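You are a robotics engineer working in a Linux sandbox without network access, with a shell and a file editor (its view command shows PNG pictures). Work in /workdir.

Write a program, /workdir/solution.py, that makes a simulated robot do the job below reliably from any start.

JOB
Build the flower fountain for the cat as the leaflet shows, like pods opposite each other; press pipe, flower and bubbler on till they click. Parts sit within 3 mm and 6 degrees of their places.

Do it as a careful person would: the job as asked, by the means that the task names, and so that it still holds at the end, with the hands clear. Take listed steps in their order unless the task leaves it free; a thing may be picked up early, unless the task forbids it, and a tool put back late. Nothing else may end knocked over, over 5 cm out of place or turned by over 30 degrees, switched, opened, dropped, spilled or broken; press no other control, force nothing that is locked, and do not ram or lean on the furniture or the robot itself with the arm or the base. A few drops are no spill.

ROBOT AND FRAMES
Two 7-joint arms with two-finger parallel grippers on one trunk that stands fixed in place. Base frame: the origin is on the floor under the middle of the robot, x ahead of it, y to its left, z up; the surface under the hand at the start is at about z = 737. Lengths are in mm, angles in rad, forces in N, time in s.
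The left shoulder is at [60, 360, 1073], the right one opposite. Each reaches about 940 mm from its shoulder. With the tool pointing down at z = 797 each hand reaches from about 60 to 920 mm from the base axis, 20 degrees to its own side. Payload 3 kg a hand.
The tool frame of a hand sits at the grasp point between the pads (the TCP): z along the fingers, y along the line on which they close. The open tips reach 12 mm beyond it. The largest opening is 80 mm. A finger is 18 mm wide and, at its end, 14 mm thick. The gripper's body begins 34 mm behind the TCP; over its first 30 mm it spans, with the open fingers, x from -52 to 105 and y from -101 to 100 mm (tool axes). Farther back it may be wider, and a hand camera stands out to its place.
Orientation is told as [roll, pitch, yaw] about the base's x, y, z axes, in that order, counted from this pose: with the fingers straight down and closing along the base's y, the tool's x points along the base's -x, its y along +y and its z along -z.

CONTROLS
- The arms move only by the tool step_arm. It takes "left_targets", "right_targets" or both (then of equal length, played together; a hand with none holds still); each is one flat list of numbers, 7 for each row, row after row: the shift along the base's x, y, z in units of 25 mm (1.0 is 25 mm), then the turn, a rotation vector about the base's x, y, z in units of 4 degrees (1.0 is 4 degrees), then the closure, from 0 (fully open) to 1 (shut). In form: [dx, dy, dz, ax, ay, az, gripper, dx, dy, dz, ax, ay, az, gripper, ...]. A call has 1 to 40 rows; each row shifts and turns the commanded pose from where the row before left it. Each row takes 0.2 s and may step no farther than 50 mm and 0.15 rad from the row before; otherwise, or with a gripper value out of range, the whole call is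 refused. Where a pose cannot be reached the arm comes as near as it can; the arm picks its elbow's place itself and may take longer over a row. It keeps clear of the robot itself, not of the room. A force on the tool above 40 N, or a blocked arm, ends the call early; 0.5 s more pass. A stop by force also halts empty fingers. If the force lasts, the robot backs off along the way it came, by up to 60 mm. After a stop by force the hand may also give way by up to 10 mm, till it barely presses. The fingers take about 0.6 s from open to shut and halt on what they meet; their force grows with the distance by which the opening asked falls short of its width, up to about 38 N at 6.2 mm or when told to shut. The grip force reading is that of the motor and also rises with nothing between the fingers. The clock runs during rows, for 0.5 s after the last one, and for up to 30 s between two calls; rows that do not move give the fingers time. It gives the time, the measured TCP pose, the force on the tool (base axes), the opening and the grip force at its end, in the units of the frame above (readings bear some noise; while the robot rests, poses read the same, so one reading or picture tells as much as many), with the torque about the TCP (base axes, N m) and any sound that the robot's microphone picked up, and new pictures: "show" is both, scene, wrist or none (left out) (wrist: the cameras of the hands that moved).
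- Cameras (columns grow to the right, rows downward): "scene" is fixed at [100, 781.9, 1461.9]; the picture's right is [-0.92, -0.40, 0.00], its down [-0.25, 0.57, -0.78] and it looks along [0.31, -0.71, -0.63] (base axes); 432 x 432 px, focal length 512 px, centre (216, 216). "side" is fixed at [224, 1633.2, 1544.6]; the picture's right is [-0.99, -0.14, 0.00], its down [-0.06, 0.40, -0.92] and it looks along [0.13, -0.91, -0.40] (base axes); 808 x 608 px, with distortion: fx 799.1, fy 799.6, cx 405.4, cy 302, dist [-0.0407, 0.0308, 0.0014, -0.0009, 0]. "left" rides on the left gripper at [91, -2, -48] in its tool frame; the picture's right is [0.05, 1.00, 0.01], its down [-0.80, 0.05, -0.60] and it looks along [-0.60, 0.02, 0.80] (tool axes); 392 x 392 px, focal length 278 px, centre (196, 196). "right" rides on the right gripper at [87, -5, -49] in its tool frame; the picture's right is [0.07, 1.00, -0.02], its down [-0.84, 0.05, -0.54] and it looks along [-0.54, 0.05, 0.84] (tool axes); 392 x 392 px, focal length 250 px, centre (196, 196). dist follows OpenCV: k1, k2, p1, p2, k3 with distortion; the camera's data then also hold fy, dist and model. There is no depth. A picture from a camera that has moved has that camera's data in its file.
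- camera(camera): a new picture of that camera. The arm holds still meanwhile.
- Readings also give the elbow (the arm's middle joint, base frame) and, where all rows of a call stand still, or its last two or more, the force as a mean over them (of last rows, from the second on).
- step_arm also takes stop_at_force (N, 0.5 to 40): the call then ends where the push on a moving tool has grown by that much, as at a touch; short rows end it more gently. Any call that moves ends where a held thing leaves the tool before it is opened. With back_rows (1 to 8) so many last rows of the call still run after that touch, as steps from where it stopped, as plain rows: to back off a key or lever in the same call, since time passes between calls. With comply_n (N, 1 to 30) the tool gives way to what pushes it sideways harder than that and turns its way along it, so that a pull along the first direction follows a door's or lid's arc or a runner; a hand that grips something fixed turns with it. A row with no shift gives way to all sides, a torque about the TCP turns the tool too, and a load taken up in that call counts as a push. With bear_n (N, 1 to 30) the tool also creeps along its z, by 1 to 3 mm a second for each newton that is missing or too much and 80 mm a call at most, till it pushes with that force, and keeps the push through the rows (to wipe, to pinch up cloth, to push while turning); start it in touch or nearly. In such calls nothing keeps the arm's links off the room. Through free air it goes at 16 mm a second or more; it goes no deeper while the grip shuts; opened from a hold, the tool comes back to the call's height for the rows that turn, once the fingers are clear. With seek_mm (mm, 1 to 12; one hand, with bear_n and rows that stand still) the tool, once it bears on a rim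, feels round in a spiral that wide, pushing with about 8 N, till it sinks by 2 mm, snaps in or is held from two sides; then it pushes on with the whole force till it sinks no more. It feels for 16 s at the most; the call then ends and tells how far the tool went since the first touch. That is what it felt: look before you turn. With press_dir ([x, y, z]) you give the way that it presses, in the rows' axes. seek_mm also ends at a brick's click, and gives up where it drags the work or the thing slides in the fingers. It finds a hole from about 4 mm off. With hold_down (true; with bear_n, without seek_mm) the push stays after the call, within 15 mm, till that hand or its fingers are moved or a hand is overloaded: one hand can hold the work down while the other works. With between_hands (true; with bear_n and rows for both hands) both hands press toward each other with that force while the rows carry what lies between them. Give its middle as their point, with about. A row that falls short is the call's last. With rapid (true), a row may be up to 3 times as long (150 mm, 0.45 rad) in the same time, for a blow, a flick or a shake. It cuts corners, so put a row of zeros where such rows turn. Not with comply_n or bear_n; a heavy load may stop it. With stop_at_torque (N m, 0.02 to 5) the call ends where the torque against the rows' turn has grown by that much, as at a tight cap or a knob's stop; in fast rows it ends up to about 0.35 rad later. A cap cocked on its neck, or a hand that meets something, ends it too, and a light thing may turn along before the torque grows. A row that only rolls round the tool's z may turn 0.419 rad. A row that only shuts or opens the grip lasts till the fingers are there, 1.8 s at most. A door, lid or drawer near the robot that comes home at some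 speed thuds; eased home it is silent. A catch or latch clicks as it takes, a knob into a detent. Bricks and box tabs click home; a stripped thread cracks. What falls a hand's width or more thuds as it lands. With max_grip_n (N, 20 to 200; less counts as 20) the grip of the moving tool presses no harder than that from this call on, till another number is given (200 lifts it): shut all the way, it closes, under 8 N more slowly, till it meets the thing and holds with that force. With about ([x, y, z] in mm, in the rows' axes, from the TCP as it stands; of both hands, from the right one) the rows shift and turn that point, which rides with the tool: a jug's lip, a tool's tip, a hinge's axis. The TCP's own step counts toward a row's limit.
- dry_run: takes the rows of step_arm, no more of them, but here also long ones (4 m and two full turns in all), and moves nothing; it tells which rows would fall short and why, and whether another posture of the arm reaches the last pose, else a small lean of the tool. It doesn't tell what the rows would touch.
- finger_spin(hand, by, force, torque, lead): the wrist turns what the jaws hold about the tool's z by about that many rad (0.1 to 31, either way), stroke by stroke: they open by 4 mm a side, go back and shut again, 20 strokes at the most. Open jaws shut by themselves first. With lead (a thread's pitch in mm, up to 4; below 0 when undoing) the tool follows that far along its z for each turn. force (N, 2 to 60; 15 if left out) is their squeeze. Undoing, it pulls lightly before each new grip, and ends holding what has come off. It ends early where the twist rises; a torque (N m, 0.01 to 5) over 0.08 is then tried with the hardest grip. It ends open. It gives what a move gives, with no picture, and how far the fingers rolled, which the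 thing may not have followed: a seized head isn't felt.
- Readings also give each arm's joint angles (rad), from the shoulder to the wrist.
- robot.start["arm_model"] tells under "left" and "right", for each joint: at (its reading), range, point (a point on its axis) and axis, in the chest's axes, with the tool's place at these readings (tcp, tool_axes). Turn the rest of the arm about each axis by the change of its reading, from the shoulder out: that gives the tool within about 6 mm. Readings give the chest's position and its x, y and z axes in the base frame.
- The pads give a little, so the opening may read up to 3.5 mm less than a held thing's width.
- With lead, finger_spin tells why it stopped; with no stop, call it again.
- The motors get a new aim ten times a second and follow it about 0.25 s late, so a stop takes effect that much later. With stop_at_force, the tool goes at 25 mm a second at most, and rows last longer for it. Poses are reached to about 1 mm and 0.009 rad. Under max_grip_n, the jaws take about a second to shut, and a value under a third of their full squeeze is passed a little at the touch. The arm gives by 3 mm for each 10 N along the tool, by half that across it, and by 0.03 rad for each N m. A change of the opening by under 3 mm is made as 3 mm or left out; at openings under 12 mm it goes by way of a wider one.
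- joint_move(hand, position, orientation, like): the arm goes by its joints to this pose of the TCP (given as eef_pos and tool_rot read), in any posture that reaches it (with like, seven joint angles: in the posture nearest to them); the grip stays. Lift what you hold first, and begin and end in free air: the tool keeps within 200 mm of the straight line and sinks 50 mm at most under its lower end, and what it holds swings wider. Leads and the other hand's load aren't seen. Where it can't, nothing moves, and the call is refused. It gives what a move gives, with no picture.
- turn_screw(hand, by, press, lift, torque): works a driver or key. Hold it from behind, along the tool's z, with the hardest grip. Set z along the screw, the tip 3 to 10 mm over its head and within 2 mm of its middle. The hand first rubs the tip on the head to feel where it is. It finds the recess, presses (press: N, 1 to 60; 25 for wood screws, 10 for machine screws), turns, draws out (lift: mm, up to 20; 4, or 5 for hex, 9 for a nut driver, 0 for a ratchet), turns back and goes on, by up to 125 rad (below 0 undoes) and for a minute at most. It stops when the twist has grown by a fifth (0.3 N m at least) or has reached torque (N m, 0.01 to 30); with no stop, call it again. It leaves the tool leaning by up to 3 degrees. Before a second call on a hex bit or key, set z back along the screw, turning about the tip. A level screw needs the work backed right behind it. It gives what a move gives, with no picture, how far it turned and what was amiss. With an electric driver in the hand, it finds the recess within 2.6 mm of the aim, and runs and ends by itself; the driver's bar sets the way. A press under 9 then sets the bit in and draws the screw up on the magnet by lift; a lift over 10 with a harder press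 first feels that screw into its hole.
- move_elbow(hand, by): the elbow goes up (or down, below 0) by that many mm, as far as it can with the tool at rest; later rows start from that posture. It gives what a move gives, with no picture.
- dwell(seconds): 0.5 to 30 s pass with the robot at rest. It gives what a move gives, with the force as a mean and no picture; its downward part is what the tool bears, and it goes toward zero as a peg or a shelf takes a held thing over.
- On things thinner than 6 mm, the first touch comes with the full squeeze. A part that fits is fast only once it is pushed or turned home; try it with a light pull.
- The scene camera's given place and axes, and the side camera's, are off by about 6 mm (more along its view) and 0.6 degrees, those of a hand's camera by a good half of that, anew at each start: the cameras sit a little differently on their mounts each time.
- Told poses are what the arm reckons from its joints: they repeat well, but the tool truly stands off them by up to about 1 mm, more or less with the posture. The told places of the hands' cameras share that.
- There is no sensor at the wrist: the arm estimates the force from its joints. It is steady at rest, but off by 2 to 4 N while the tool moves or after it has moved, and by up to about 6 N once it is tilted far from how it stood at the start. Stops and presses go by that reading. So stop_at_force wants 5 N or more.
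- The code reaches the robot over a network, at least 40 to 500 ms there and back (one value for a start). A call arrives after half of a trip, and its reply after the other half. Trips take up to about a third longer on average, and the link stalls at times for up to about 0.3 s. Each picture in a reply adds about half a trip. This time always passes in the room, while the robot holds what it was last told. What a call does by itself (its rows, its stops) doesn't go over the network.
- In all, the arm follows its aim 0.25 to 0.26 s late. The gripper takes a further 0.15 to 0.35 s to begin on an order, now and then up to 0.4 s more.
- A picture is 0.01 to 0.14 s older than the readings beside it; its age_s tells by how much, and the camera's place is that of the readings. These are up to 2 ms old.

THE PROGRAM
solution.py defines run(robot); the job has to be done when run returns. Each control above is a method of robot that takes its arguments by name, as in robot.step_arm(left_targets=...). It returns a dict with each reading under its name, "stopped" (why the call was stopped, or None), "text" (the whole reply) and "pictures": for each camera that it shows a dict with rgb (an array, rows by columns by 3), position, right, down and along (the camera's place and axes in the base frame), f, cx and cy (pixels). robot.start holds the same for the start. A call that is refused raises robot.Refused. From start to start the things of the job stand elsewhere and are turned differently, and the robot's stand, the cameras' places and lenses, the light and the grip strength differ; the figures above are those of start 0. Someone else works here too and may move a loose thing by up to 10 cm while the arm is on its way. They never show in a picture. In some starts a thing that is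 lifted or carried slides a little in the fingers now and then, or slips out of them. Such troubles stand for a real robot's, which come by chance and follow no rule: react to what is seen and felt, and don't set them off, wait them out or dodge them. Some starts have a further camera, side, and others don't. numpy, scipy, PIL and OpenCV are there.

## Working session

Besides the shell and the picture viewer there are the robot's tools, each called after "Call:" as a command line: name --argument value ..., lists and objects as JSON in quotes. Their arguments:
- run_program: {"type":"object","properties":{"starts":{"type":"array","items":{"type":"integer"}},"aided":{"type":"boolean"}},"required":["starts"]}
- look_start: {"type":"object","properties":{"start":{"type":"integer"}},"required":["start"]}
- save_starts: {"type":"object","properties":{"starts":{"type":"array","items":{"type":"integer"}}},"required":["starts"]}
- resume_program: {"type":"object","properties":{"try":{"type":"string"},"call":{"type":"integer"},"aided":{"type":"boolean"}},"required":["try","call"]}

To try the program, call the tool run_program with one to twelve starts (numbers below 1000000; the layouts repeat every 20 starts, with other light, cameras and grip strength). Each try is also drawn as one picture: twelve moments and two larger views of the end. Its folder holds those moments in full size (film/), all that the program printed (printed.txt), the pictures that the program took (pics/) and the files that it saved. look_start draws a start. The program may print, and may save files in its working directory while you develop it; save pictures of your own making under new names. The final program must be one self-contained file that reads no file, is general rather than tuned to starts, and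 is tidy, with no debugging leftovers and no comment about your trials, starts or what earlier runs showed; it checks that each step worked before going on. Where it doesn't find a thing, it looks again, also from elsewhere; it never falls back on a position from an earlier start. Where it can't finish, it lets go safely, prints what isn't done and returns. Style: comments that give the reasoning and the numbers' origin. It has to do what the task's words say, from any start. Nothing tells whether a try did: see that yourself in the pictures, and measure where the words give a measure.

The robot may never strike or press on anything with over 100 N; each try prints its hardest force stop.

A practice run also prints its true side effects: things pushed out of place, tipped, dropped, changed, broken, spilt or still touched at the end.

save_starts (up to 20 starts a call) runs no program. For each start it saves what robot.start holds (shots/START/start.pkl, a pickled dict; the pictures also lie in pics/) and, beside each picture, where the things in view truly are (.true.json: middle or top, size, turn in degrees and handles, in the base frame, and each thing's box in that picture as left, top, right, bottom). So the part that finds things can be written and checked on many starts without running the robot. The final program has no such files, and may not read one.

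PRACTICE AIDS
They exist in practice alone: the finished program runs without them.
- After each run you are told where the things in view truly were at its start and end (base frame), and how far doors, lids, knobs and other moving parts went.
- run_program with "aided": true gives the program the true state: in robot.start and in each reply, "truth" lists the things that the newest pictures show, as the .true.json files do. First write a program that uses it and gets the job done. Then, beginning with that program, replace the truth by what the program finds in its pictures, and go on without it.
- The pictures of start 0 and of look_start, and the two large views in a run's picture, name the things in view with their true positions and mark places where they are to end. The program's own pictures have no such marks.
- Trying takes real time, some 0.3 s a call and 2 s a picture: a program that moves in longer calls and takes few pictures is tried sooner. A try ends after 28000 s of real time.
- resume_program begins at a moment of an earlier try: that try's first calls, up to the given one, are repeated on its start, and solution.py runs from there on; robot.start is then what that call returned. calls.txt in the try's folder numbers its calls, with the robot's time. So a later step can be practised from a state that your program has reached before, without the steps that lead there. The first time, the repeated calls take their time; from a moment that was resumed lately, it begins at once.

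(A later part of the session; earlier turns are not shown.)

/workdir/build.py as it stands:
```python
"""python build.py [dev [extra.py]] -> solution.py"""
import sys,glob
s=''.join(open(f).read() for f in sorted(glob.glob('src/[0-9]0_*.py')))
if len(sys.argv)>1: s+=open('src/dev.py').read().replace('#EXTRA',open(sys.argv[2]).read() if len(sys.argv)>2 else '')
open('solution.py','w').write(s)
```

Call:
run_program --starts '[206,225,235,228,229]' --aided true

```text
start 206: the program ran to its end; ended at 1176 s after 709 calls; force stops 0; side effects: none; picture: runs/041_start206/film.png
truly, at the start (base frame, mm): fountain pump middle [765.0, 333.0, 768.0], turned 103.0 degrees; pump foam block middle [641.0, 13.0, 761.0], turned 162.0 degrees; pump foam block middle [944.0, 418.0, 761.0], turned -79.0 degrees; filter carrier middle [702.0, -205.0, 764.0], turned 67.0 degrees; charcoal pod middle [570.0, -31.0, 758.0], turned 45.0 degrees; resin pod middle [576.0, -134.0, 758.0], turned -20.0 degrees; charcoal pod middle [654.0, 134.0, 758.0], turned 60.0 degrees; resin pod middle [515.0, -253.0, 758.0], turned -145.0 degrees; drinking dish middle [992.0, 254.0, 762.0], turned 75.0 degrees; leaf collar middle [698.0, 215.0, 755.0], turned -108.0 degrees; riser pipe middle [607.0, -287.0, 803.0], turned -129.0 degrees; flower spout middle [808.0, 184.0, 758.0], turned 78.0 degrees; spout bubbler middle [456.0, -160.0, 758.0], turned -51.0 degrees; fountain basin middle [770.0, 11.0, 773.0], turned -88.0 degrees
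truly, at the end (base frame, mm): fountain pump middle [736.0, 47.0, 774.0], turned 91.0 degrees; pump foam block middle [738.0, 11.0, 767.0], turned 91.0 degrees; pump foam block middle [737.0, 85.0, 767.0], turned -89.0 degrees; filter carrier middle [735.0, 46.0, 809.0], turned -179.0 degrees; charcoal pod middle [702.0, 80.0, 813.0], turned 71.0 degrees; resin pod middle [702.0, 13.0, 813.0], turned -7.0 degrees; charcoal pod middle [771.0, 13.0, 813.0], turned 47.0 degrees; resin pod middle [770.0, 81.0, 813.0], turned -114.0 degrees; drinking dish middle [735.0, 46.0, 834.0], turned 61.0 degrees; leaf collar middle [734.0, 45.0, 857.0], turned -128.0 degrees; riser pipe middle [736.0, 47.0, 831.0], turned -70.0 degrees; flower spout middle [735.0, 47.0, 880.0], turned 92.0 degrees; spout bubbler middle [735.0, 47.0, 894.0], turned -20.0 degrees; green toothbrush handle middle [302.0, -937.0, 830.0], turned -147.0 degrees; rinsing beaker middle [201.0, -881.0, 783.0], turned -122.0 degrees
186 FORCED PULL at 1
548 the charcoal pod is not where it was.
1061 FORCED PULL at 12
1175 The fountain is built.

start 225: the program ran to its end; ended at 977 s after 613 calls; force stops 0; side effects: none; picture: runs/041_start225/film.png
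truly, at the start (base frame, mm): fountain pump middle [645.0, -297.0, 766.0], turned -49.0 degrees; pump foam block middle [541.0, -44.0, 759.0], turned 35.0 degrees; pump foam block middle [498.0, -7.0, 759.0], turned 6.0 degrees; filter carrier middle [770.0, 286.0, 762.0], turned 21.0 degrees; charcoal pod middle [553.0, -469.0, 756.0], turned -124.0 degrees; resin pod middle [525.0, 312.0, 756.0], turned 32.0 degrees; charcoal pod middle [614.0, 80.0, 756.0], turned 15.0 degrees; resin pod middle [516.0, -405.0, 756.0], turned 109.0 degrees; drinking dish middle [780.0, -279.0, 760.0], turned 166.0 degrees; leaf collar middle [700.0, 111.0, 753.0], turned 125.0 degrees; riser pipe middle [678.0, -425.0, 801.0], turned -92.0 degrees; flower spout middle [576.0, 6.0, 756.0], turned 5.0 degrees; spout bubbler middle [579.0, -144.0, 756.0], turned -109.0 degrees; fountain basin middle [749.0, -72.0, 771.0], turned -133.0 degrees
truly, at the end (base frame, mm): fountain pump middle [716.0, -63.0, 772.0], turned 47.0 degrees; pump foam block middle [691.0, -92.0, 765.0], turned 47.0 degrees; pump foam block middle [741.0, -37.0, 765.0], turned 47.0 degrees; filter carrier middle [716.0, -63.0, 807.0], turned 138.0 degrees; charcoal pod middle [668.0, -66.0, 811.0], turned -75.0 degrees; resin pod middle [713.0, -15.0, 811.0], turned 35.0 degrees; charcoal pod middle [764.0, -61.0, 811.0], turned 17.0 degrees; resin pod middle [718.0, -111.0, 811.0], turned 127.0 degrees; drinking dish middle [716.0, -63.0, 832.0], turned -177.0 degrees; leaf collar middle [715.0, -61.0, 855.0], turned 120.0 degrees; riser pipe middle [716.0, -63.0, 829.0], turned -61.0 degrees; flower spout middle [716.0, -63.0, 878.0], turned 3.0 degrees; spout bubbler middle [716.0, -63.0, 892.0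], turned -106.0 degrees
102 FORCED PULL at 0
694 FORCED PULL at 9
977 The fountain is built.

start 235: the program ran to its end; ended at 1081 s after 670 calls; force stops 0; side effects: none; picture: runs/041_start235/film.png
truly, at the start (base frame, mm): fountain pump middle [503.0, -166.0, 770.0], turned -164.0 degrees; pump foam block middle [519.0, 406.0, 763.0], turned 84.0 degrees; pump foam block middle [769.0, -258.0, 763.0], turned 40.0 degrees; filter carrier middle [709.0, 354.0, 766.0], turned -175.0 degrees; charcoal pod middle [528.0, 290.0, 760.0], turned -63.0 degrees; resin pod middle [469.0, 31.0, 760.0], turned 5.0 degrees; charcoal pod middle [524.0, 117.0, 760.0], turned 85.0 degrees; resin pod middle [545.0, 207.0, 760.0], turned 43.0 degrees; drinking dish middle [678.0, -133.0, 764.0], turned -14.0 degrees; leaf collar middle [477.0, -245.0, 757.0], turned -167.0 degrees; riser pipe middle [685.0, -289.0, 805.0], turned -87.0 degrees; flower spout middle [465.0, 296.0, 760.0], turned -8.0 degrees; spout bubbler middle [508.0, -337.0, 759.0], turned -68.0 degrees; fountain basin middle [735.0, 88.0, 775.0], turned -76.0 degrees
truly, at the end (base frame, mm): fountain pump middle [668.0, 110.0, 776.0], turned -78.0 degrees; pump foam block middle [678.0, 74.0, 769.0], turned 103.0 degrees; pump foam block middle [661.0, 146.0, 769.0], turned -77.0 degrees; filter carrier middle [668.0, 111.0, 811.0], turned 104.0 degrees; charcoal pod middle [710.0, 86.0, 815.0], turned -79.0 degrees; resin pod middle [694.0, 152.0, 815.0], turned 35.0 degrees; charcoal pod middle [628.0, 135.0, 815.0], turned 26.0 degrees; resin pod middle [644.0, 70.0, 815.0], turned 74.0 degrees; drinking dish middle [669.0, 111.0, 836.0], turned -1.0 degrees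; leaf collar middle [667.0, 110.0, 859.0], turned -148.0 degrees; riser pipe middle [668.0, 110.0, 833.0], turned -59.0 degrees; flower spout middle [668.0, 110.0, 882.0], turned -31.0 degrees; spout bubbler middle [668.0, 110.0, 896.0], turned -44.0 degrees
339 FORCED PULL at 3
586 the resin pod is not where it was.
908 FORCED PULL at 11
1081 The fountain is built.

start 228: the program ran to its end; ended at 1278 s after 757 calls; force stops 0; side effects: none; picture: runs/041_start228/film.png
truly, at the start (base frame, mm): fountain pump middle [524.0, 55.0, 765.0], turned -173.0 degrees; pump foam block middle [548.0, 11.0, 758.0], turned 128.0 degrees; pump foam block middle [443.0, 125.0, 758.0], turned -70.0 degrees; filter carrier middle [752.0, -181.0, 761.0], turned -92.0 degrees; charcoal pod middle [494.0, 175.0, 755.0], turned 126.0 degrees; resin pod middle [516.0, 362.0, 755.0], turned 145.0 degrees; charcoal pod middle [701.0, 240.0, 755.0], turned -92.0 degrees; resin pod middle [902.0, -272.0, 755.0], turned -26.0 degrees; drinking dish middle [518.0, 498.0, 759.0], turned -87.0 degrees; leaf collar middle [594.0, -139.0, 752.0], turned 21.0 degrees; riser pipe middle [739.0, -307.0, 800.0], turned -92.0 degrees; flower spout middle [604.0, 287.0, 755.0], turned -61.0 degrees; spout bubbler middle [529.0, -69.0, 755.0], turned -67.0 degrees; fountain basin middle [726.0, 70.0, 770.0], turned -40.0 degrees; fountain leaflet middle [943.0, 49.0, 877.0], turned -79.0 degrees
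truly, at the end (base frame, mm): fountain pump middle [689.0, 49.0, 771.0], turned 139.0 degrees; pump foam block middle [717.0, 25.0, 764.0], turned 139.0 degrees; pump foam block middle [661.0, 74.0, 764.0], turned -41.0 degrees; filter carrier middle [689.0, 49.0, 806.0], turned 139.0 degrees; charcoal pod middle [693.0, 0.0, 810.0], turned 115.0 degrees; resin pod middle [737.0, 52.0, 810.0], turned 106.0 degrees; charcoal pod middle [685.0, 96.0, 810.0], turned -104.0 degrees; resin pod middle [641.0, 45.0, 810.0], turned -20.0 degrees; drinking dish middle [690.0, 50.0, 831.0], turned -132.0 degrees; leaf collar middle [692.0, 51.0, 854.0], turned 31.0 degrees; riser pipe middle [689.0, 49.0, 828.0], turned -58.0 degrees; flower spout middle [689.0, 49.0, 877.0], turned 47.0 degrees; spout bubbler middle [689.0, 49.0, 891.0], turned -63.0 degrees
256 the foam block is not where it was.
411 FORCED PULL at 4
871 FORCED PULL at 10
1032 the flower slipped out of the fingers.
1278 The fountain is built.

start 229: the program ran to its end; ended at 1135 s after 634 calls; force stops 0; side effects: none; picture: runs/041_start229/film.png
truly, at the start (base frame, mm): fountain pump middle [520.0, -13.0, 758.0], turned -87.0 degrees; pump foam block middle [622.0, 235.0, 751.0], turned -10.0 degrees; pump foam block middle [679.0, 292.0, 751.0], turned 169.0 degrees; filter carrier middle [797.0, 85.0, 754.0], turned 141.0 degrees; charcoal pod middle [507.0, 112.0, 748.0], turned -40.0 degrees; resin pod middle [421.0, -280.0, 748.0], turned 103.0 degrees; charcoal pod middle [582.0, 25.0, 748.0], turned -22.0 degrees; resin pod middle [526.0, 245.0, 748.0], turned 134.0 degrees; drinking dish middle [576.0, -316.0, 752.0], turned 83.0 degrees; leaf collar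 middle [457.0, -39.0, 745.0], turned -64.0 degrees; riser pipe middle [537.0, -470.0, 793.0], turned -104.0 degrees; flower spout middle [383.0, -469.0, 748.0], turned 177.0 degrees; spout bubbler middle [499.0, -145.0, 748.0], turned -60.0 degrees; fountain basin middle [688.0, -94.0, 763.0], turned -67.0 degrees
truly, at the end (base frame, mm): fountain pump middle [645.0, -93.0, 764.0], turned -66.0 degrees; pump foam block middle [661.0, -127.0, 757.0], turned -66.0 degrees; pump foam block middle [630.0, -59.0, 757.0], turned 114.0 degrees; filter carrier middle [644.0, -93.0, 799.0], turned 113.0 degrees; charcoal pod middle [688.0, -111.0, 803.0], turned -61.0 degrees; resin pod middle [663.0, -49.0, 803.0], turned 126.0 degrees; charcoal pod middle [599.0, -75.0, 803.0], turned 34.0 degrees; resin pod middle [626.0, -138.0, 803.0], turned 98.0 degrees; drinking dish middle [645.0, -94.0, 824.0], turned 99.0 degrees; leaf collar middle [646.0, -95.0, 847.0], turned -65.0 degrees; riser pipe middle [645.0, -93.0, 821.0], turned -65.0 degrees; flower spout middle [645.0, -93.0, 870.0], turned -157.0 degrees; spout bubbler middle [645.0, -93.0, 884.0], turned -52.0 degrees
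300 FORCED PULL at 2
635 FORCED PULL at 6
1135 The fountain is built.
```

```bash
cd /workdir && for r in 206 225 235 228 229; do grep -E "PLAN.*PULL|stop_at_force': 14" -B1 runs/041_start$r/log.txt | grep -E "PLAN|stop_at" | sed -E "s/ +/ /g" | cut -c1-150; echo; done
```

```text
 185.6 PLAN basin left cost -2.5 PULL [-10.4 59.1 0. ] [769.5 11.1 746.7] [100. 25.]
 198.0 left {'stop_at_force': 7} [757.8, 78.3, 806.6] F [1.2, -0.2, -1.1] w 0.0 
 202.7 left {'stop_at_force': 14} [748.9, 136.7, 811.6] F [2.8, -4.3, 6.3] w 0.0 
 825.9 PLAN drinking dish left cost -7.0 PULL [-98.5 17.4 0. ] [990.9 254.2 745.6] [170. 35.]
 837.7 left {'stop_at_force': 7} [921.2, 266.1, 774.0] F [1.6, -1.9, -0.3] w 0.0 
 845.3 left {'stop_at_force': 14} [824.1, 283.1, 778.9] F [3.7, -2.8, 6.8] w 0.0 
1060.7 PLAN drinking dish right cost -9.5 PULL [-86.6 -50. 0. ] [760.3 60.5 818.7] [-150. 15.]
1080.8 right {'stop_at_force': 7} [697.7, 24.5, 844.4] F [-1.0, -0.6, 0.9] w 0.0 
1084.9 right {'stop_at_force': 14} [665.9, 5.1, 850.7] F [5.3, 3.2, -0.3] w 0.0 ['touch']

 102.1 PLAN basin right cost -7.7 PULL [-88.6 -15.6 0. ] [748.9 -72.9 744.5] [-170. 15.]
 123.6 right {'stop_at_force': 7} [682.0, -84.9, 802.0] F [-0.8, -1.4, 1.5] w 0.0 
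 126.5 right {'stop_at_force': 14} [656.6, -89.3, 806.2] F [-1.0, -1.4, 0.7] w 0.0 ['touch']
 694.1 PLAN filter carrier left cost -3.3 PULL [-46. 38.6 0. ] [727.6 -76.4 789.5] [140. 25.]
 713.6 left {'stop_at_force': 7} [676.2, -32.9, 832.3] F [0.0, 0.2, 0.4] w 0.0 
 718.3 left {'stop_at_force': 14} [630.6, 5.7, 832.5] F [0.4, 0.3, 1.2] w 0.0 

 339.4 PLAN basin left cost -9.5 PULL [-94. 34.2 0. ] [733.9 88.7 748.4] [160. 15.]
 357.0 left {'stop_at_force': 7} [669.4, 111.6, 807.7] F [-0.1, -1.5, -0.5] w 0.0 
 360.0 left {'stop_at_force': 14} [646.0, 120.6, 812.1] F [0.3, -1.5, 0.3] w 0.0 ['touch']
 907.7 PLAN drinking dish left cost -9.5 PULL [-94. 34.2 0. ] [713. 94.6 820.4] [160. 15.]
 927.6 left {'stop_at_force': 7} [646.6, 118.6, 846.5] F [0.0, -1.6, 1.0] w 0.0 
 933.2 left {'stop_at_force': 14} [589.9, 139.7, 853.0] F [6.5, -3.5, 2.6] w 0.0 ['touch']

 411.0 PLAN basin right cost -7.5 PULL [-94. -34.2 0. ] [725.6 71. 743.7] [-160. 35.]
 426.8 right {'stop_at_force': 7} [661.4, 47.8, 802.9] F [-0.8, -0.8, 1.5] w 0.0 
 429.5 right {'stop_at_force': 14} [641.5, 39.5, 807.9] F [-0.4, -1.9, 0.4] w 0.0 ['touch']
 870.7 PLAN drinking dish right cost -9.5 PULL [-86.6 -50. 0. ] [714.9 66.4 815.7] [-150. 15.]
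 889.8 right {'stop_at_force': 7} [653.4, 31.3, 842.5] F [0.4, -0.1, 2.1] w 0.0 
 897.3 right {'stop_at_force': 14} [568.3, -19.0, 842.8] F [0.2, -0.8, 1.1] w 0.0 

 300.4 PLAN basin right cost -8.4 PULL [-84.6 -30.8 0. ] [687.9 -93.4 737.1] [-160. 15.]
 323.9 right {'stop_at_force': 7} [624.0, -118.2, 796.5] F [1.2, 0.6, 0.1] w 0.0 
 326.8 right {'stop_at_force': 14} [603.6, -124.8, 799.9] F [1.8, 0.4, -0.5] w 0.0 ['touch']
 635.1 PLAN filter carrier left cost -7.2 PULL [-98.5 17.4 0. ] [671.9 -99.3 782.1] [170. 15.]
 656.8 left {'stop_at_force': 7} [607.3, -86.9, 824.2] F [0.3, 0.3, 1.8] w 0.0 
 661.0 left {'stop_at_force': 14} [569.1, -80.1, 829.1] F [2.6, 0.1, -0.3] w 0.0 ['touch']
```

```bash
cd /workdir && cp -r src src_041 && python build.py && python lint.py; wc solution.py; ls
```

```text
long plans 32
long ways_to_set_down 30
no doc __init__ 11
long proposals 32
no doc __init__ 10
 1925 12065 97526 solution.py
a.py
a2.py
aided.py
build.py
e.py
ed.py
ins.py
j3.py
lay.py
layouts.pkl
lg.sh
lib0.py
lint.py
m1.py
m2.py
meas.py
mont.py
mv.py
off.py
pics
refine.py
refine2.py
runs
shots
shots.py
slips.py
solution.py
src
src_016
src_018
src_019
src_022
src_026
src_031
src_032
src_041
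start0
sup.py
t_cal.py
t_col.py
t_conf.py
t_ex.py
t_find.py
t_lf.py
t_plan.py
t_rel.py
t_sight.py
t_sight_false.py
t_stock.py
t_vis1.py
t_vis2.py
t_vis3.py
t_vis4.py
t_vis5.py
t_way.py
tf.sh
tools_truth.py
v
v.png
vt.py
x_drop.py
x_pull.py
x_relay.py
```

```bash
cd /workdir && cat src/10_parts.py && cat src/20_vision.py | head -400
```

```text
"""Builds the cat's flower fountain in the order of its leaflet.

The hand cameras are first calibrated on the basin. Then, part by part: look at
the fountain, look at the part, grip it, check how it sits in the fingers, feel
it into its seat, and look whether it is there. Lengths are in mm, angles in rad.
"""
import copy
import functools
import itertools
import math
import re
from dataclasses import dataclass, field, replace

import cv2
import numpy as np
from scipy.optimize import least_squares
from scipy.spatial import ConvexHull
from scipy.spatial.transform import Rotation

TURN = 2 * math.pi
DEG = math.pi / 180
UP = np.array([0.0, 0.0, 1.0])


class Setback(Exception):
    """A step did not work out; it may be tried again after a new look."""

    def __init__(self, message, upset=None):
        super().__init__(message)
        self.upset = upset      # a part that may have fallen over, as it was last known


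# ---------------------------------------------------------------- geometry

def frame(at=(0, 0, 0), yaw=0.0, pitch=0.0, spin=0.0):
    """A 4 x 4 pose: spun about its own z, pitched about y, then turned about z."""
    pose = np.eye(4)
    pose[:3, :3] = Rotation.from_euler("ZYZ", [yaw, pitch, spin]).as_matrix()
    pose[:3, 3] = at
    return pose


def moved(pose, points):
    return points @ pose[:3, :3].T + pose[:3, 3]


def wrapped(angle, period=TURN):
    return (angle + period / 2) % period - period / 2


def unit(vectors):
    return vectors / np.maximum(np.linalg.norm(vectors, axis=-1, keepdims=True), 1e-9)


def heading(angle):
    return np.array([math.cos(angle), math.sin(angle), 0.0])


def turns(count, first=0.0):
    return first + np.arange(count) * TURN / count


def lathed(*profile, sides=32):
    """Corners of a convex turned body, from the (radius, height) pairs of its profile."""
    return np.array([r * heading(a) + z * UP for r, z in profile for a in turns(sides)])


def block(xs, ys, zs):
    return np.array([(x, y, z) for x in xs for y in ys for z in zs], float)


def cushion(half_x, half_y, height, rounding):
    """Corners of a block with rounded edges."""
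    core = block((-half_x, half_x), (-half_y, half_y), (0, height))
    octant = unit(block((0, 1), (0, 1), (0, 1))[1:])
    return np.vstack([c + np.sign(c - core.mean(0)) * rounding * (octant - 1) for c in core])


def wall(inner, outer, low, high, pieces=24):
    """A round wall, cut into convex pieces."""
    return [np.array([r * heading(a + step) + z * UP for r in (inner, outer)
                      for z in (low, high) for step in (0, TURN / pieces)])
            for a in turns(pieces)]


def rosette(count, middle, length, width, low, high):
    """Leaves or petals: flat ovals round the axis, the first one along x."""
    oval = lathed((1, low), (1, high), sides=16) * [length / 2, width / 2, 1] + [middle, 0, 0]
    return [moved(frame(yaw=a), oval) for a in turns(count)]


# A mark is a row of: point on a crisp edge, the edge's direction (anticlockwise
# from above), and whether the inner side is the lighter one.
LIGHT, DARK, EITHER = 1, -1, 0


def circle_marks(radius, height, inside, count=48, at=(0, 0, 0)):
    return np.array([[*(radius * heading(a) + height * UP + at), *heading(a + TURN / 4), inside]
                     for a in turns(count)])


def oblong_marks(x0, x1, half_width, height, inside, spacing=3.5):
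    corners = block((x0, x1), (-half_width, half_width), (height,))[[0, 2, 3, 1]]
    rows = []
    for start, end in zip(corners, np.roll(corners, -1, axis=0)):
        length = np.linalg.norm(end - start)
        along = (end - start) / length
        for s in np.linspace(3, length - 3, int(length / spacing)):
            rows.append([*(start + s * along), *along, inside])
    return np.array(rows)


# ------------------------------------------------------------------- parts
# Sizes are those of the kit, measured in calibrated close-ups. Each part's
# origin is the middle of its foot, with z up as it sits in the fountain.

@dataclass(eq=False)
class Kind:
    name: str
    tint: tuple                 # warmth, greenness, and lightness against the table
    solids: list                # convex pieces, as arrays of corners
    marks: list = field(default_factory=list)
    symmetry: int = 0           # it looks the same this often in a turn; 0 if round
    keyed: bool = False         # its seat takes it at those turns only
    reversible: bool = False    # it is the same upside down
    seat: float = 0.0           # height of its foot over the table when built in
    entry: float = 0.0          # height of its foot where it first meets its guide
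    clicks: bool = False
    tip_height: float = 0.0     # of the fingertips over its foot: clear of its seat's rim
    grip_width: float = 0.0
    grip_sides: int = 24        # the fingers can close on it at this many turns
    leans: tuple = (0, 15, -15, 30, 45)     # of the hand against its axis, degrees
    # Its tilts when it has fallen over, each with the least tilt from which it
    # tips there, as its middle then passes over an edge; degrees.
    lies: dict = field(default_factory=dict)
    fallen_tint: tuple = None   # if it is glossy: it then mirrors the lamps, not the table

    def __post_init__(self):
        self.marks = np.vstack(self.marks) if self.marks else np.zeros((0, 7))
        self.corners = np.vstack(self.solids)
        self.faces = [np.unique(ConvexHull(s).equations.round(5), axis=0) for s in self.solids]
        self.radius = np.hypot(*self.corners[:, :2].T).max()
        self.height = self.corners[:, 2].max()


WHITE, WOOD = (0.1, 0.1, 0.25), (0.55, 0.2, 0.0)
FOAM_BAY = 36.8         # from the basin's middle to that of a foam bay
CUPS = [48 * heading(a) for a in turns(4, TURN / 8)]    # in the carrier
PIPE_TOP = 132          # over the table, once the pipe is on the pump
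PIPE_PLATE = 8          # thickness of the plate on which the pipe is laid out

BASIN = Kind(
    "basin", (-0.25, 0.4, -0.1),
    wall(80, 86, 0, 52) + [lathed((80, 0), (80, 6)), block((-50.8, 50.8), (-22, 22), (6, 13.6))],
    [circle_marks(85.5, 51.5, EITHER, 80), circle_marks(79.6, 50.7, DARK, 80),
     oblong_marks(-50.8, 50.8, 22, 14.2, LIGHT), oblong_marks(-22.5, 22.5, 17.5, 13, DARK),
     oblong_marks(27.3, 46.3, 17.5, 13, DARK), oblong_marks(-46.3, -27.3, 17.5, 13, DARK)],
    symmetry=2)
PUMP = Kind(
    "pump", (0.1, 0.05, -1.0),
    [cushion(21.8, 16.8, 29.8, 2), lathed((5, 30), (5, 40.5), (3.8, 42))],
    symmetry=2, keyed=True, seat=6, entry=14.6, tip_height=12, grip_width=34, grip_sides=2,
    lies={90: 28})
FOAM = Kind(
    "foam block", (-1.0, 0.2, -0.3), [cushion(9, 17, 28.2, 2)], reversible=True,
    symmetry=2, keyed=True, seat=6, entry=14.6, tip_height=11.5, grip_width=34, grip_sides=2,
    lies={90: 23})
PIPE = Kind(
    "pipe", (0.2, 0.1, -0.35),
    [lathed((7.85, 0), (7.85, 85.3), (7.2, 86)), lathed((6, 86), (6, 95), (5, 96))],
    [circle_marks(3.3, 96, DARK, 24), circle_marks(5.2, 0, EITHER, 32)],
    seat=36, entry=48, clicks=True, tip_height=64, grip_width=16,
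    lies={90: 5}, fallen_tint=(0.03, 0.06, -0.05))
# The pipe comes 54 mm out of the seated carrier's hub, more than fits under the
# palm, so the hand leans far enough for the pipe to pass on the camera's side.
CARRIER = Kind(
    "filter carrier", WHITE,
    wall(81.6, 85, 7, 34) + [lathed((79, 0), (82, 7), (82, 10)), lathed((15, 10), (15, 33))]
    + [cup + lathed((24, 10), (24, 18)) for cup in CUPS],
    [circle_marks(8.7, 33.3, DARK), circle_marks(15, 33, EITHER),
     circle_marks(85.1, 33.5, LIGHT, 80)]
    + [circle_marks(20.6, 17, DARK, 32, cup) for cup in CUPS]
    + [circle_marks(24, 18.7, LIGHT, 32, cup) for cup in CUPS],
    symmetry=4, seat=45, entry=PIPE_TOP, tip_height=16, grip_width=30, grip_sides=4, leans=(43,))
POD = dict(solids=[lathed((18.8, 0), (19.9, 1), (19.9, 21), (18.8, 22))],
           seat=55, entry=64, tip_height=11.5, grip_width=40, reversible=True, lies={90: 42})
CHARCOAL = Kind("charcoal pod", (0.2, 0.1, -0.7), **POD)
# Its outline is faint against warm wood; the rim of its speckled filling is not.
RESIN = Kind("resin pod", (1.1, -0.05, 0.25), marks=[circle_marks(16.5, 22, EITHER, 64)], **POD)
DISH = Kind(
    "drinking dish", WHITE,
    wall(85, 89, 7, 20) + [lathed((80, 0), (85, 7), (85, 10)), lathed((14, 10), (14, 30))],
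    [circle_marks(8.6, 30, DARK), circle_marks(85.5, 19.8, DARK, 80),
     circle_marks(89, 20, LIGHT, 80)]
    + [circle_marks(2, 10.1, DARK, 8, 68 * heading(a)) for a in turns(24)],
    symmetry=24, seat=72, entry=PIPE_TOP, tip_height=19, grip_width=28, leans=(0, 15, 30, 40))
COLLAR = Kind(
    "leaf collar", (0.05, 1.3, -0.6), [lathed((12.5, 0), (12.5, 17))] + rosette(5, 18.8, 17, 12.3, 5, 7.4),
    [circle_marks(8.4, 17, DARK), circle_marks(12.5, 17, LIGHT)],
    symmetry=5, seat=102, entry=PIPE_TOP, tip_height=10, grip_width=25, grip_sides=20,
    lies={180: 80})
FLOWER = Kind(
    "flower", (0.35, -0.6, 0.1), [lathed((11, 0), (11, 22))] + rosette(8, 18.3, 18.3, 12.4, 17.2, 19.7),
    [circle_marks(6.2, 21, DARK), circle_marks(11, 22, LIGHT)],
    symmetry=8, seat=122, entry=PIPE_TOP, clicks=True, tip_height=7, grip_width=55, grip_sides=8,
    lies={48: 30, 180: 98})
BUBBLER = Kind(
    "bubbler", (1.25, 0.95, 0.0),
    [lathed((5, 0), (6, 1), (6, 7.5)), lathed((10.5, 7.5), (10.5, 16.5), (7.5, 20), (3, 21.2))],
    [circle_marks(5.3, 0, EITHER, 32)],
    seat=136, entry=144, clicks=True, tip_height=11.2, grip_width=21,
    lies={57: 9, 90: 63, 127: 108, 180: 131})

BOWLS = (BASIN, CARRIER, DISH)      # large, and known by their marks alone
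# The leaflet's panels 2 to 9.
STEPS = [PUMP, FOAM, FOAM, PIPE, CARRIER, CHARCOAL, RESIN, CHARCOAL, RESIN,
         DISH, COLLAR, FLOWER, BUBBLER]

# The leaflet's stand: a wedge whose front edge lies on the table along y.
LEAFLET = Kind("leaflet", WHITE, [np.array(
    [(x, y, z) for y in (-210, 210) for x, z in ((0, 0), (193, 0), (186, 265))], float)])


@dataclass(eq=False)
class Thing:
    kind: Kind
    pose: np.ndarray

    @property
    def foot(self):
        return self.pose[:3, 3]

    @property
    def middle(self):
        return moved(self.pose, UP * self.kind.height / 2)

    @property
    def yaw(self):
        return math.atan2(self.pose[1, 0], self.pose[0, 0])

    @property
    def tilt(self):
        return math.acos(np.clip(self.pose[2, 2], -1, 1))

    @property
    def level(self):
        return math.sin(self.tilt) < 0.05

    @property
    def tint(self):
        lies = self.kind.fallen_tint and self.tilt > 45 * DEG
        return np.array(self.kind.fallen_tint if lies else self.kind.tint)

    @property
    def corners(self):
        return moved(self.pose, self.kind.corners)

    @property
    def solids(self):
        return [moved(self.pose, solid) for solid in self.kind.solids]

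    def shifted(self, shift):
        return Thing(self.kind, frame(shift) @ self.pose)

    def laid(self, point):
        """On a level floor, with its middle over that point of it."""
        return self.shifted(point - [*self.middle[:2], self.corners[:, 2].min()])

    def upended(self):
        return Thing(self.kind, self.pose @ frame(UP * self.kind.height, math.pi, math.pi))

    def turned(self, angle):
        """About the vertical through its middle."""
        return Thing(self.kind, frame(self.middle, angle) @ frame(-self.middle) @ self.pose)


def resting(kind, point, tilt=0.0, spin=0.0):
    return Thing(kind, frame(pitch=tilt * DEG, spin=spin * DEG)).laid(point)


# ------------------------------------------------------------------ vision
# Colour only proposes places. A thing counts as seen, and is measured, where the
# edges of its model fall on edges in the pictures.

# Shares of a model's edges that the pictures must show.
FAINT = 0.25        # more than bare wood gives by chance
SHOWN = 0.5         # shade, and backdrops of its own colour, hide up to half of a thing's edges
CRISP = 0.7         # good enough to calibrate on


def tints(rgb):
    """Warmth, greenness and lightness. They are logarithms, so that a difference
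    between two places depends neither on the exposure nor on a colour cast."""
    return np.log(np.maximum(rgb, 0) + 10) @ np.float32([[1, 0, -1], [-1, 2, -1], [1 / 3] * 3]).T


def speckles(rgb):
    """From 0 to 1, how much a picture changes in all directions at once, unlike at an edge or in grain."""
    down, across = np.gradient(np.log(rgb[..., 2] + 25))        # orange and white differ most in blue
    a, b, c = (cv2.blur(product, (5, 5)) for product in (down * down, down * across, across * across))
    least = (a + c) / 2 - np.hypot((a - c) / 2, b)      # the smaller eigenvalue
    # Eroding takes back the blur's spread, and lone corners with it. Noise gives about 0.015.
    return np.clip(20 * np.sqrt(abs(cv2.erode(least, np.ones((5, 5))))) - 0.3, 0, 1)


def hidden(points, eye, things):
    """Which of the points have one of the things between them and the eye."""
    rays = unit(eye - points)
    result = np.zeros(len(points), bool)
    for thing in things:
        passing = np.linalg.norm(np.cross(thing.middle - points, rays), axis=1)
        if not (passing < math.hypot(thing.kind.radius, thing.kind.height / 2)).any():
            continue
        starts, ways = moved(np.linalg.inv(thing.pose), points), rays @ thing.pose[:3, :3]
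        for faces in thing.kind.faces:
            rates = ways @ faces[:, :3].T + 1e-9
            crossings = -(starts @ faces[:, :3].T + faces[:, 3] + 0.6) / rates    # grazing is free
            enters = np.where(rates < 0, crossings, 0).max(1)
            result |= np.where(rates > 0, crossings, np.inf).min(1) > np.maximum(enters, 2)
    return result


class View:
    """A picture of a hand's camera."""

    def __init__(self, picture, arm):
        self.arm = arm
        self.told = np.eye(4)
        self.told[:3] = np.transpose([picture[key] for key in ("right", "down", "along", "position")])
        self.focal = picture["f"]
        self.centre = np.array([picture["cx"], picture["cy"]]) - 0.5
        self.rgb = cv2.GaussianBlur(np.float32(picture["rgb"]), (0, 0), 0.6)
        self.hues = tints(cv2.GaussianBlur(self.rgb, (0, 0), 1.0))[..., :2].copy()
        self.size = np.array(self.rgb.shape[1::-1])
        solids = [block(*box) for box in finger_boxes(arm.width)]
        solids = [solid + 2.5 * np.sign(solid - solid.mean(0)) for solid in solids]
        self.fingers = Thing(Kind("fingers", WHITE, solids), arm.pose)

    def halved(self):
        """The picture at half its size, for a rough search."""
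        half = copy.copy(self)
        half.rgb, half.hues = cv2.pyrDown(self.rgb), cv2.pyrDown(self.hues)
        half.focal, half.centre, half.size = self.focal / 2, self.centre / 2, self.size // 2
        return half

    @property
    def pose(self):
        return self.told @ self.arm.mount_error

    @property
    def eye(self):
        return self.pose[:3, 3]

    def pixels(self, points):
        pose = self.pose
< truncated lines 356-404 >
...seen], self.normals(points, ways)[seen], steps[seen]

    def contrast(self, pixels, normals, steps):
        """Across the edge at each pixel (a row of them for each normal): the difference in
        colour, and a grade from 0 to 1 for how clear it is and how like the expected step."""
        def sides(image, distance, interpolation):
            return (cv2.remap(image, np.float32(pixels + side * normals[:, None]), None, interpolation,
                              borderMode=cv2.BORDER_REPLICATE) for side in (-distance, distance))

        inside, outside = sides(self.rgb, 0.8, cv2.INTER_CUBIC)
        difference = np.linalg.norm(inside - outside, axis=-1)
        level = np.linalg.norm(inside + outside, axis=-1) / 2 + 40
        relative = (difference / level) ** 2
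        # The cameras blur hue more than lightness, so hue is taken farther from the edge.
        seen = np.dstack([np.subtract(*sides(self.hues, 2.0, cv2.INTER_LINEAR)),
                          (inside - outside).sum(-1) / level])
        alike = np.einsum("ijk,ik->ij", unit(seen), steps)
        alike[~steps.any(1)] = 1
        # The wood's grain stays under about 5 %.
        return difference, relative / (relative + 0.06 ** 2) * np.clip(0.6 + alike, 0.25, 1)

    def nearest_edges(self, pixels, normals, steps, reach):
        """For each pixel, how far out along its normal the best edge lies, and that edge's grade."""
        offsets = np.arange(-reach - 0.5, reach + 0.6, 0.5)
        difference, grade = self.contrast(
            pixels[:, None] + offsets[:, None] * normals[:, None], normals, steps)
        before, here, after = difference[:, :-2], difference[:, 1:-1], difference[:, 2:]
        grade = grade[:, 1:-1] * (here >= before) * (here > after)
        peaks = offsets[1:-1] + 0.25 * (after - before) / np.maximum(2 * here - before - after, 1e-3)
        merit = grade ** 2 * np.sqrt(here) * np.exp(-0.5 * (offsets[1:-1] / reach) ** 2)
        best = np.arange(len(pixels)), merit.argmax(1)
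        return np.clip(peaks[best], -reach, reach), grade[best]


def nudge(change, axes=np.eye(4)):
    """A small motion: a shift and a rotation vector, both in the given axes."""
    motion = frame(change[:3])
    motion[:3, :3] = Rotation.from_rotvec(change[3:]).as_matrix()
    return axes @ motion @ np.linalg.inv(axes)


class Match:
    """Where one picture has the edges of a thing's model."""

    def __init__(self, view, thing, others, reach, tolerance=None):
        self.view, self.tolerance = view, (tolerance or reach) / 3
        points, self.normals, steps = view.edges(thing, others)
        self.points = moved(np.linalg.inv(thing.pose), points)
        self.offsets = self.grades = np.zeros(0)
        pixels = view.pixels(points)
        if len(pixels):
            self.offsets, self.grades = view.nearest_edges(pixels, self.normals, steps, reach)
        self.found = pixels + self.offsets[:, None] * self.normals

    def misses(self, pose):
        """With the thing in that pose, in px. Large ones are shrunk: they are other things' edges."""
        misses = ((self.view.pixels(moved(pose, self.points)) - self.found) * self.normals).sum(1)
        return self.grades * misses / (1 + (misses / self.tolerance) ** 2) ** 0.3


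def edge_grades(views, thing, others):
    """From 0 to 1 for each point on the thing's visible edges, whether the pictures show it."""
    matches = [Match(view, thing, others, 1.5) for view in views]
    return np.hstack([[]] + [m.grades / (1 + (m.offsets / 1.3) ** 4) for m in matches])


def support(views, thing, others=()):
    """The share of the thing's edges that the pictures show; 0 if too little of it is in view."""
    grades = edge_grades(views, thing, others)
    return float(grades.sum() / max(len(grades), 20))


def likeliest(views, guesses, others, margin):
    """The guess with the most edges shown, less those missing. A later one must lead by the margin."""
    grades = [edge_grades(views, guess, others) for guess in guesses]
    most = max(20, *map(len, grades))
    return guesses[np.argmax([(g - 0.4).sum() / most - margin * rank for rank, g in enumerate(grades)])]


def fitted(views, thing, spread, others=(), axes=None, reaches=(4, 2.5, 1.5)):
    """The thing, moved till its edges fit. spread: the doubt in each part of a nudge, 0 if fixed."""
    axes = frame(thing.middle) if axes is None else axes
    freedoms = np.diag(spread)[np.flatnonzero(spread)]
    start, change = thing.pose, np.zeros(len(freedoms))
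    for reach in reaches:
        matches = [Match(view, thing, others, reach) for view in views]

        def misses(trial):
            pose = nudge(trial @ freedoms, axes) @ start
            return np.hstack([trial] + [match.misses(pose) for match in matches])

        change = least_squares(misses, change, method="lm", xtol=1e-3, ftol=1e-4).x
        thing = Thing(thing.kind, nudge(change @ freedoms, axes) @ start)
    return thing


def scanned(views, poses, shifts, others=()):
    """Of these poses of a thing, each tried at all these shifts, the one that fits best."""
    best, best_score = poses[0], 0
    for thing in poses:
        total, count = 0, 20
        for view in views:
            points, normals, steps = (a[::len(a) // 90 + 1] for a in view.edges(thing, others))
            if len(points):
                total += view.contrast(view.pixels(points[:, None] + shifts), normals, steps)[1].sum(0)
                count += len(points)
        if np.max(total) / count > best_score:
            best_score = np.max(total) / count
            best = thing.shifted(shifts[np.argmax(total)])
    return best


def spun(thing, step):
    """The thing at every turn about the vertical that looks different, that many mm apart."""
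    period = TURN / (thing.kind.symmetry or math.inf) if thing.level else TURN
    size = np.linalg.norm((thing.corners - thing.middle)[:, :2], axis=1).max()
    angles = np.linspace(0, period, max(1, math.ceil(period * min(size, 60) / step)), endpoint=False)
    return [thing.turned(wrapped(angle, period or TURN)) for angle in angles]


def located(views, thing, within, others=(), doubt_z=0.0):
    """The thing as the pictures have it, up to that far from where it is thought to be."""
    step = 1.5 * math.dist(views[0].eye, thing.middle) / views[0].focal

    def shifts(reach):
        across, heights = (np.linspace(-far, far, 2 * round(far / apart) + 1)
                           for far, apart in ((reach, step), (doubt_z, 3 * step)))
        return block(across, across, heights)

    if thing.kind in BOWLS:         # a rim shows the place at any turn
        thing, within = scanned(views, [thing], shifts(within), others), 4
    thing = scanned(views, spun(thing, 2 * step), shifts(within), others)
    turning = 0.2 if thing.kind.symmetry or not thing.level else 0
    return fitted(views, thing, (5, 5, doubt_z, 0, 0, turning), others)


def sighted(view, thing, others):
    """The thing as one close picture has it. That tells its direction well and its
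    distance badly, so it keeps the height that it had."""
    if thing.level:
        seen = located([view], thing, 12, others, doubt_z=3)
    else:       # a search at all turns could swap its ends
        seen = fitted([view], thing, (5, 5, 3, 0, 0, 0.2), others)
    if support([view], seen, others) < SHOWN:
        raise Setback(f"the {thing.kind.name} is not where it was")
    sight = seen.middle - view.eye
    return seen.shifted(sight * (thing.middle[2] - seen.middle[2]) / sight[2])


def tumbled(views, thing, others):
    """The thing as the pictures have it, whichever way it stands, leans or lies."""
    kind, rough = thing.kind, [view.halved() for view in views]
    free = (5, 5, 5, 0.3, 0.3, 0.3)
    spins = np.degrees(turns(4 if kind.keyed else 2)) / kind.symmetry if kind.symmetry else [0]

    def guesses(pictures, near, within, tilts):
        lies = [(tilt, spin) for tilt in tilts for spin in spins
                if kind not in BOWLS and (tilt <= 90 or not kind.reversible)]
        shapes = [resting(kind, np.zeros(3), *lie) for lie in [(0, 0)] + lies]
        return [located(pictures, shape.shifted(near.middle - shape.middle), within, others, within)
                for shape in shapes]

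    tilts = np.linspace(0, 180, 2 * math.ceil(math.hypot(kind.radius, kind.height / 2) / 8) + 1)[1:]
    leaning = likeliest(views, [fitted(views, fitted(rough, guess, free, others), free, others)
                                for guess in [thing] + guesses(rough, thing, 12, tilts)], others, 0)
    if kind is PIPE:        # its long sides fit anywhere along it
        leaning = scanned(views, [leaning], np.outer(np.arange(-40, 41), leaning.pose[:3, 2]), others)
    # That gives its place. Which way up it is takes the full pictures, and on a level floor it has few.
    settled = likeliest(views, guesses(views, leaning, 7, kind.lies), others, 0)
    if not settled.level:
        swapped = fitted(views, settled.turned(math.pi), (5, 5, 5, 0, 0, 0.2), others)
        settled = likeliest(views, [settled, swapped], others, 0)
    leaning = likeliest(views, [fitted(views, guess, free, others)
                                for guess in (leaning, leaning.upended(), settled)], others, 0)
    seen = likeliest(views, [settled, leaning], others, 0.07)
    return seen.upended() if kind.reversible and seen.tilt > 90 * DEG else seen


def best_views(views, thing, others=(), count=3):
    """The pictures that show most of the thing, the nearest first."""
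    corners = thing.corners[::len(thing.corners) // 40 + 1]

    def share(view):
        return np.mean(view.frames(corners) & ~hidden(corners, view.eye, [view.fingers, *others]))

    ranked = [(share(view) - math.dist(view.eye, thing.middle) / 2000, view) for view in views]
    return [view for merit, view in sorted(ranked, key=lambda r: -r[0])[:count] if merit > 0.2]


class Chart:
    """Several pictures laid over each other on level planes, to find a colour in."""
    CELL = 2.5
    XS, YS = np.arange(140, 1160, CELL), np.arange(-850, 850, CELL)
    WEIGHTS = np.float32([1, 1, 0.5])       # shade changes the lightness most

    def __init__(self, views, table, covered=(), bowl=None):
        """A chart of the table's top without the covered things, or of the inside of a bowl."""
        self.views, self.table, self.layers = views, table, []
        middle = (abs(self.YS) < 650)[:, None] & (abs(self.XS - 680) < 300)
        for view in views:
            free = np.float32(1 - cv2.dilate(view.mask([view.fingers, *covered]), np.ones((5, 5))))
            tint = tints(view.rgb)
            if bowl:
                free *= view.mask([bowl])
                ground = tint[free > 0]
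            else:
                seen = self.flattened(view, np.dstack([tint, free]), UP * table)[middle]
                ground = seen[(seen[:, 3] > 0.99) & (seen[:, 0] > 0.28), :3]    # any wood is warm
            if len(ground):
                ground = np.median(ground, axis=0)
                backdrop = bowl.tint if bowl else ground * [1, 1, 0]
                self.layers.append((view, backdrop, (tint - ground) * self.WEIGHTS, free))
        self.top = np.ones(middle.shape, np.uint8) if bowl else self.table_top()

    def table_top(self):
        """The hull of the wide patches where all pictures show the table's wood."""
        wooden = self.overlaid([np.float32(np.linalg.norm(steps, axis=-1) < 0.3)
                                for _, _, steps, _ in self.layers], [UP * self.table])
        wooden = cv2.morphologyEx(np.uint8(wooden > 0.8), cv2.MORPH_OPEN, np.ones((15, 15)))
        if wooden.any():
            cv2.fillConvexPoly(wooden, cv2.convexHull(cv2.findNonZero(wooden)), 1)
        return cv2.dilate(wooden, np.ones((15, 15)))

    def flattened(self, view, image, offset):
        """What the image has at that offset from each cell."""
        lens = np.array([[view.focal, 0, view.centre[0]], [0, view.focal, view.centre[1]], [0, 0, 1]])
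        first = offset + [self.XS[0], self.YS[0], 0] - view.eye
        cells = np.array([[self.CELL, 0, 0], [0, self.CELL, 0], first])
        return cv2.warpPerspective(image, lens @ (cells @ view.pose[:3, :3]).T, (len(self.XS), len(self.YS)),
                                   flags=cv2.INTER_LINEAR | cv2.WARP_INVERSE_MAP)

    def overlaid(self, images, offsets):
        """The mean of an image for each picture, at those offsets from each cell."""
        total = np.zeros((len(self.YS), len(self.XS), 2), np.float32)
        for (view, _, _, free), image in zip(self.layers, images):
            for offset in offsets:
                total += self.flattened(view, np.dstack([image * free, free]), offset)
        return total[..., 0] / np.maximum(total[..., 1], len(offsets))

    def likeness(self, thing, offsets):
        """From 0 to 1, how much of the thing's colour the pictures have at those offsets from each cell."""
        images = []
        for view, backdrop, steps, _ in self.layers:
            step = np.float32(thing.tint - backdrop) * self.WEIGHTS
            along = steps @ step / (step @ step)
            image = np.clip(1.2 * along, 0, 1) * np.clip(3 * unit(steps) @ unit(step) - 1.3, 0, 1)
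            if thing.kind is RESIN:     # close to some woods in colour, but speckled
                image = np.maximum(0.6 * image, speckles(view.rgb))
            images.append(image)
        return self.overlaid(images, offsets)

    @staticmethod
    def mean(likeness, stencil):
        weights = np.float32(stencil) / stencil.sum()
        return cv2.filter2D(likeness, -1, weights, borderType=cv2.BORDER_REPLICATE)

    def proposals(self, thing, known, count, hints=()):
        """The thing, which is given at x = y = 0, at the free places where its colour stands out most.
        Places far from all the hints count for less."""
        kind = thing.kind
        beads = max(1, round(kind.height / kind.radius / 2))        # the pipe is a string of them
        likeness = self.likeness(
            thing, moved(thing.pose, np.outer((np.arange(beads) + 0.5) / beads, UP * kind.height)))
        # Closing fills in the pods' speckles and the gaps between petals.
        likeness = cv2.morphologyEx(likeness, cv2.MORPH_CLOSE, np.ones((5, 5)))
        size = math.ceil((kind.radius + 10) / self.CELL)
        y, x = np.mgrid[-size:size + 1, -size:size + 1] * self.CELL
        ring = abs(np.hypot(x, y) - kind.radius - 6) < 4
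        # The worst side counts, or the border of any large patch would stand out too.
        around = np.max([self.mean(likeness, ring & (side > 0)) for side in (x, -x, y, -y)], axis=0)
        merit = self.mean(likeness, np.clip(kind.radius + 1 - np.hypot(x, y), 0, 4)) - around
        if hints:
            away = np.min([np.hypot(self.XS - hint[0], self.YS[:, None] - hint[1]) for hint in hints], axis=0)
            merit -= np.minimum(away / 1500, 0.2)
        free = self.top.copy()

        def strike_off(point, radius):
```

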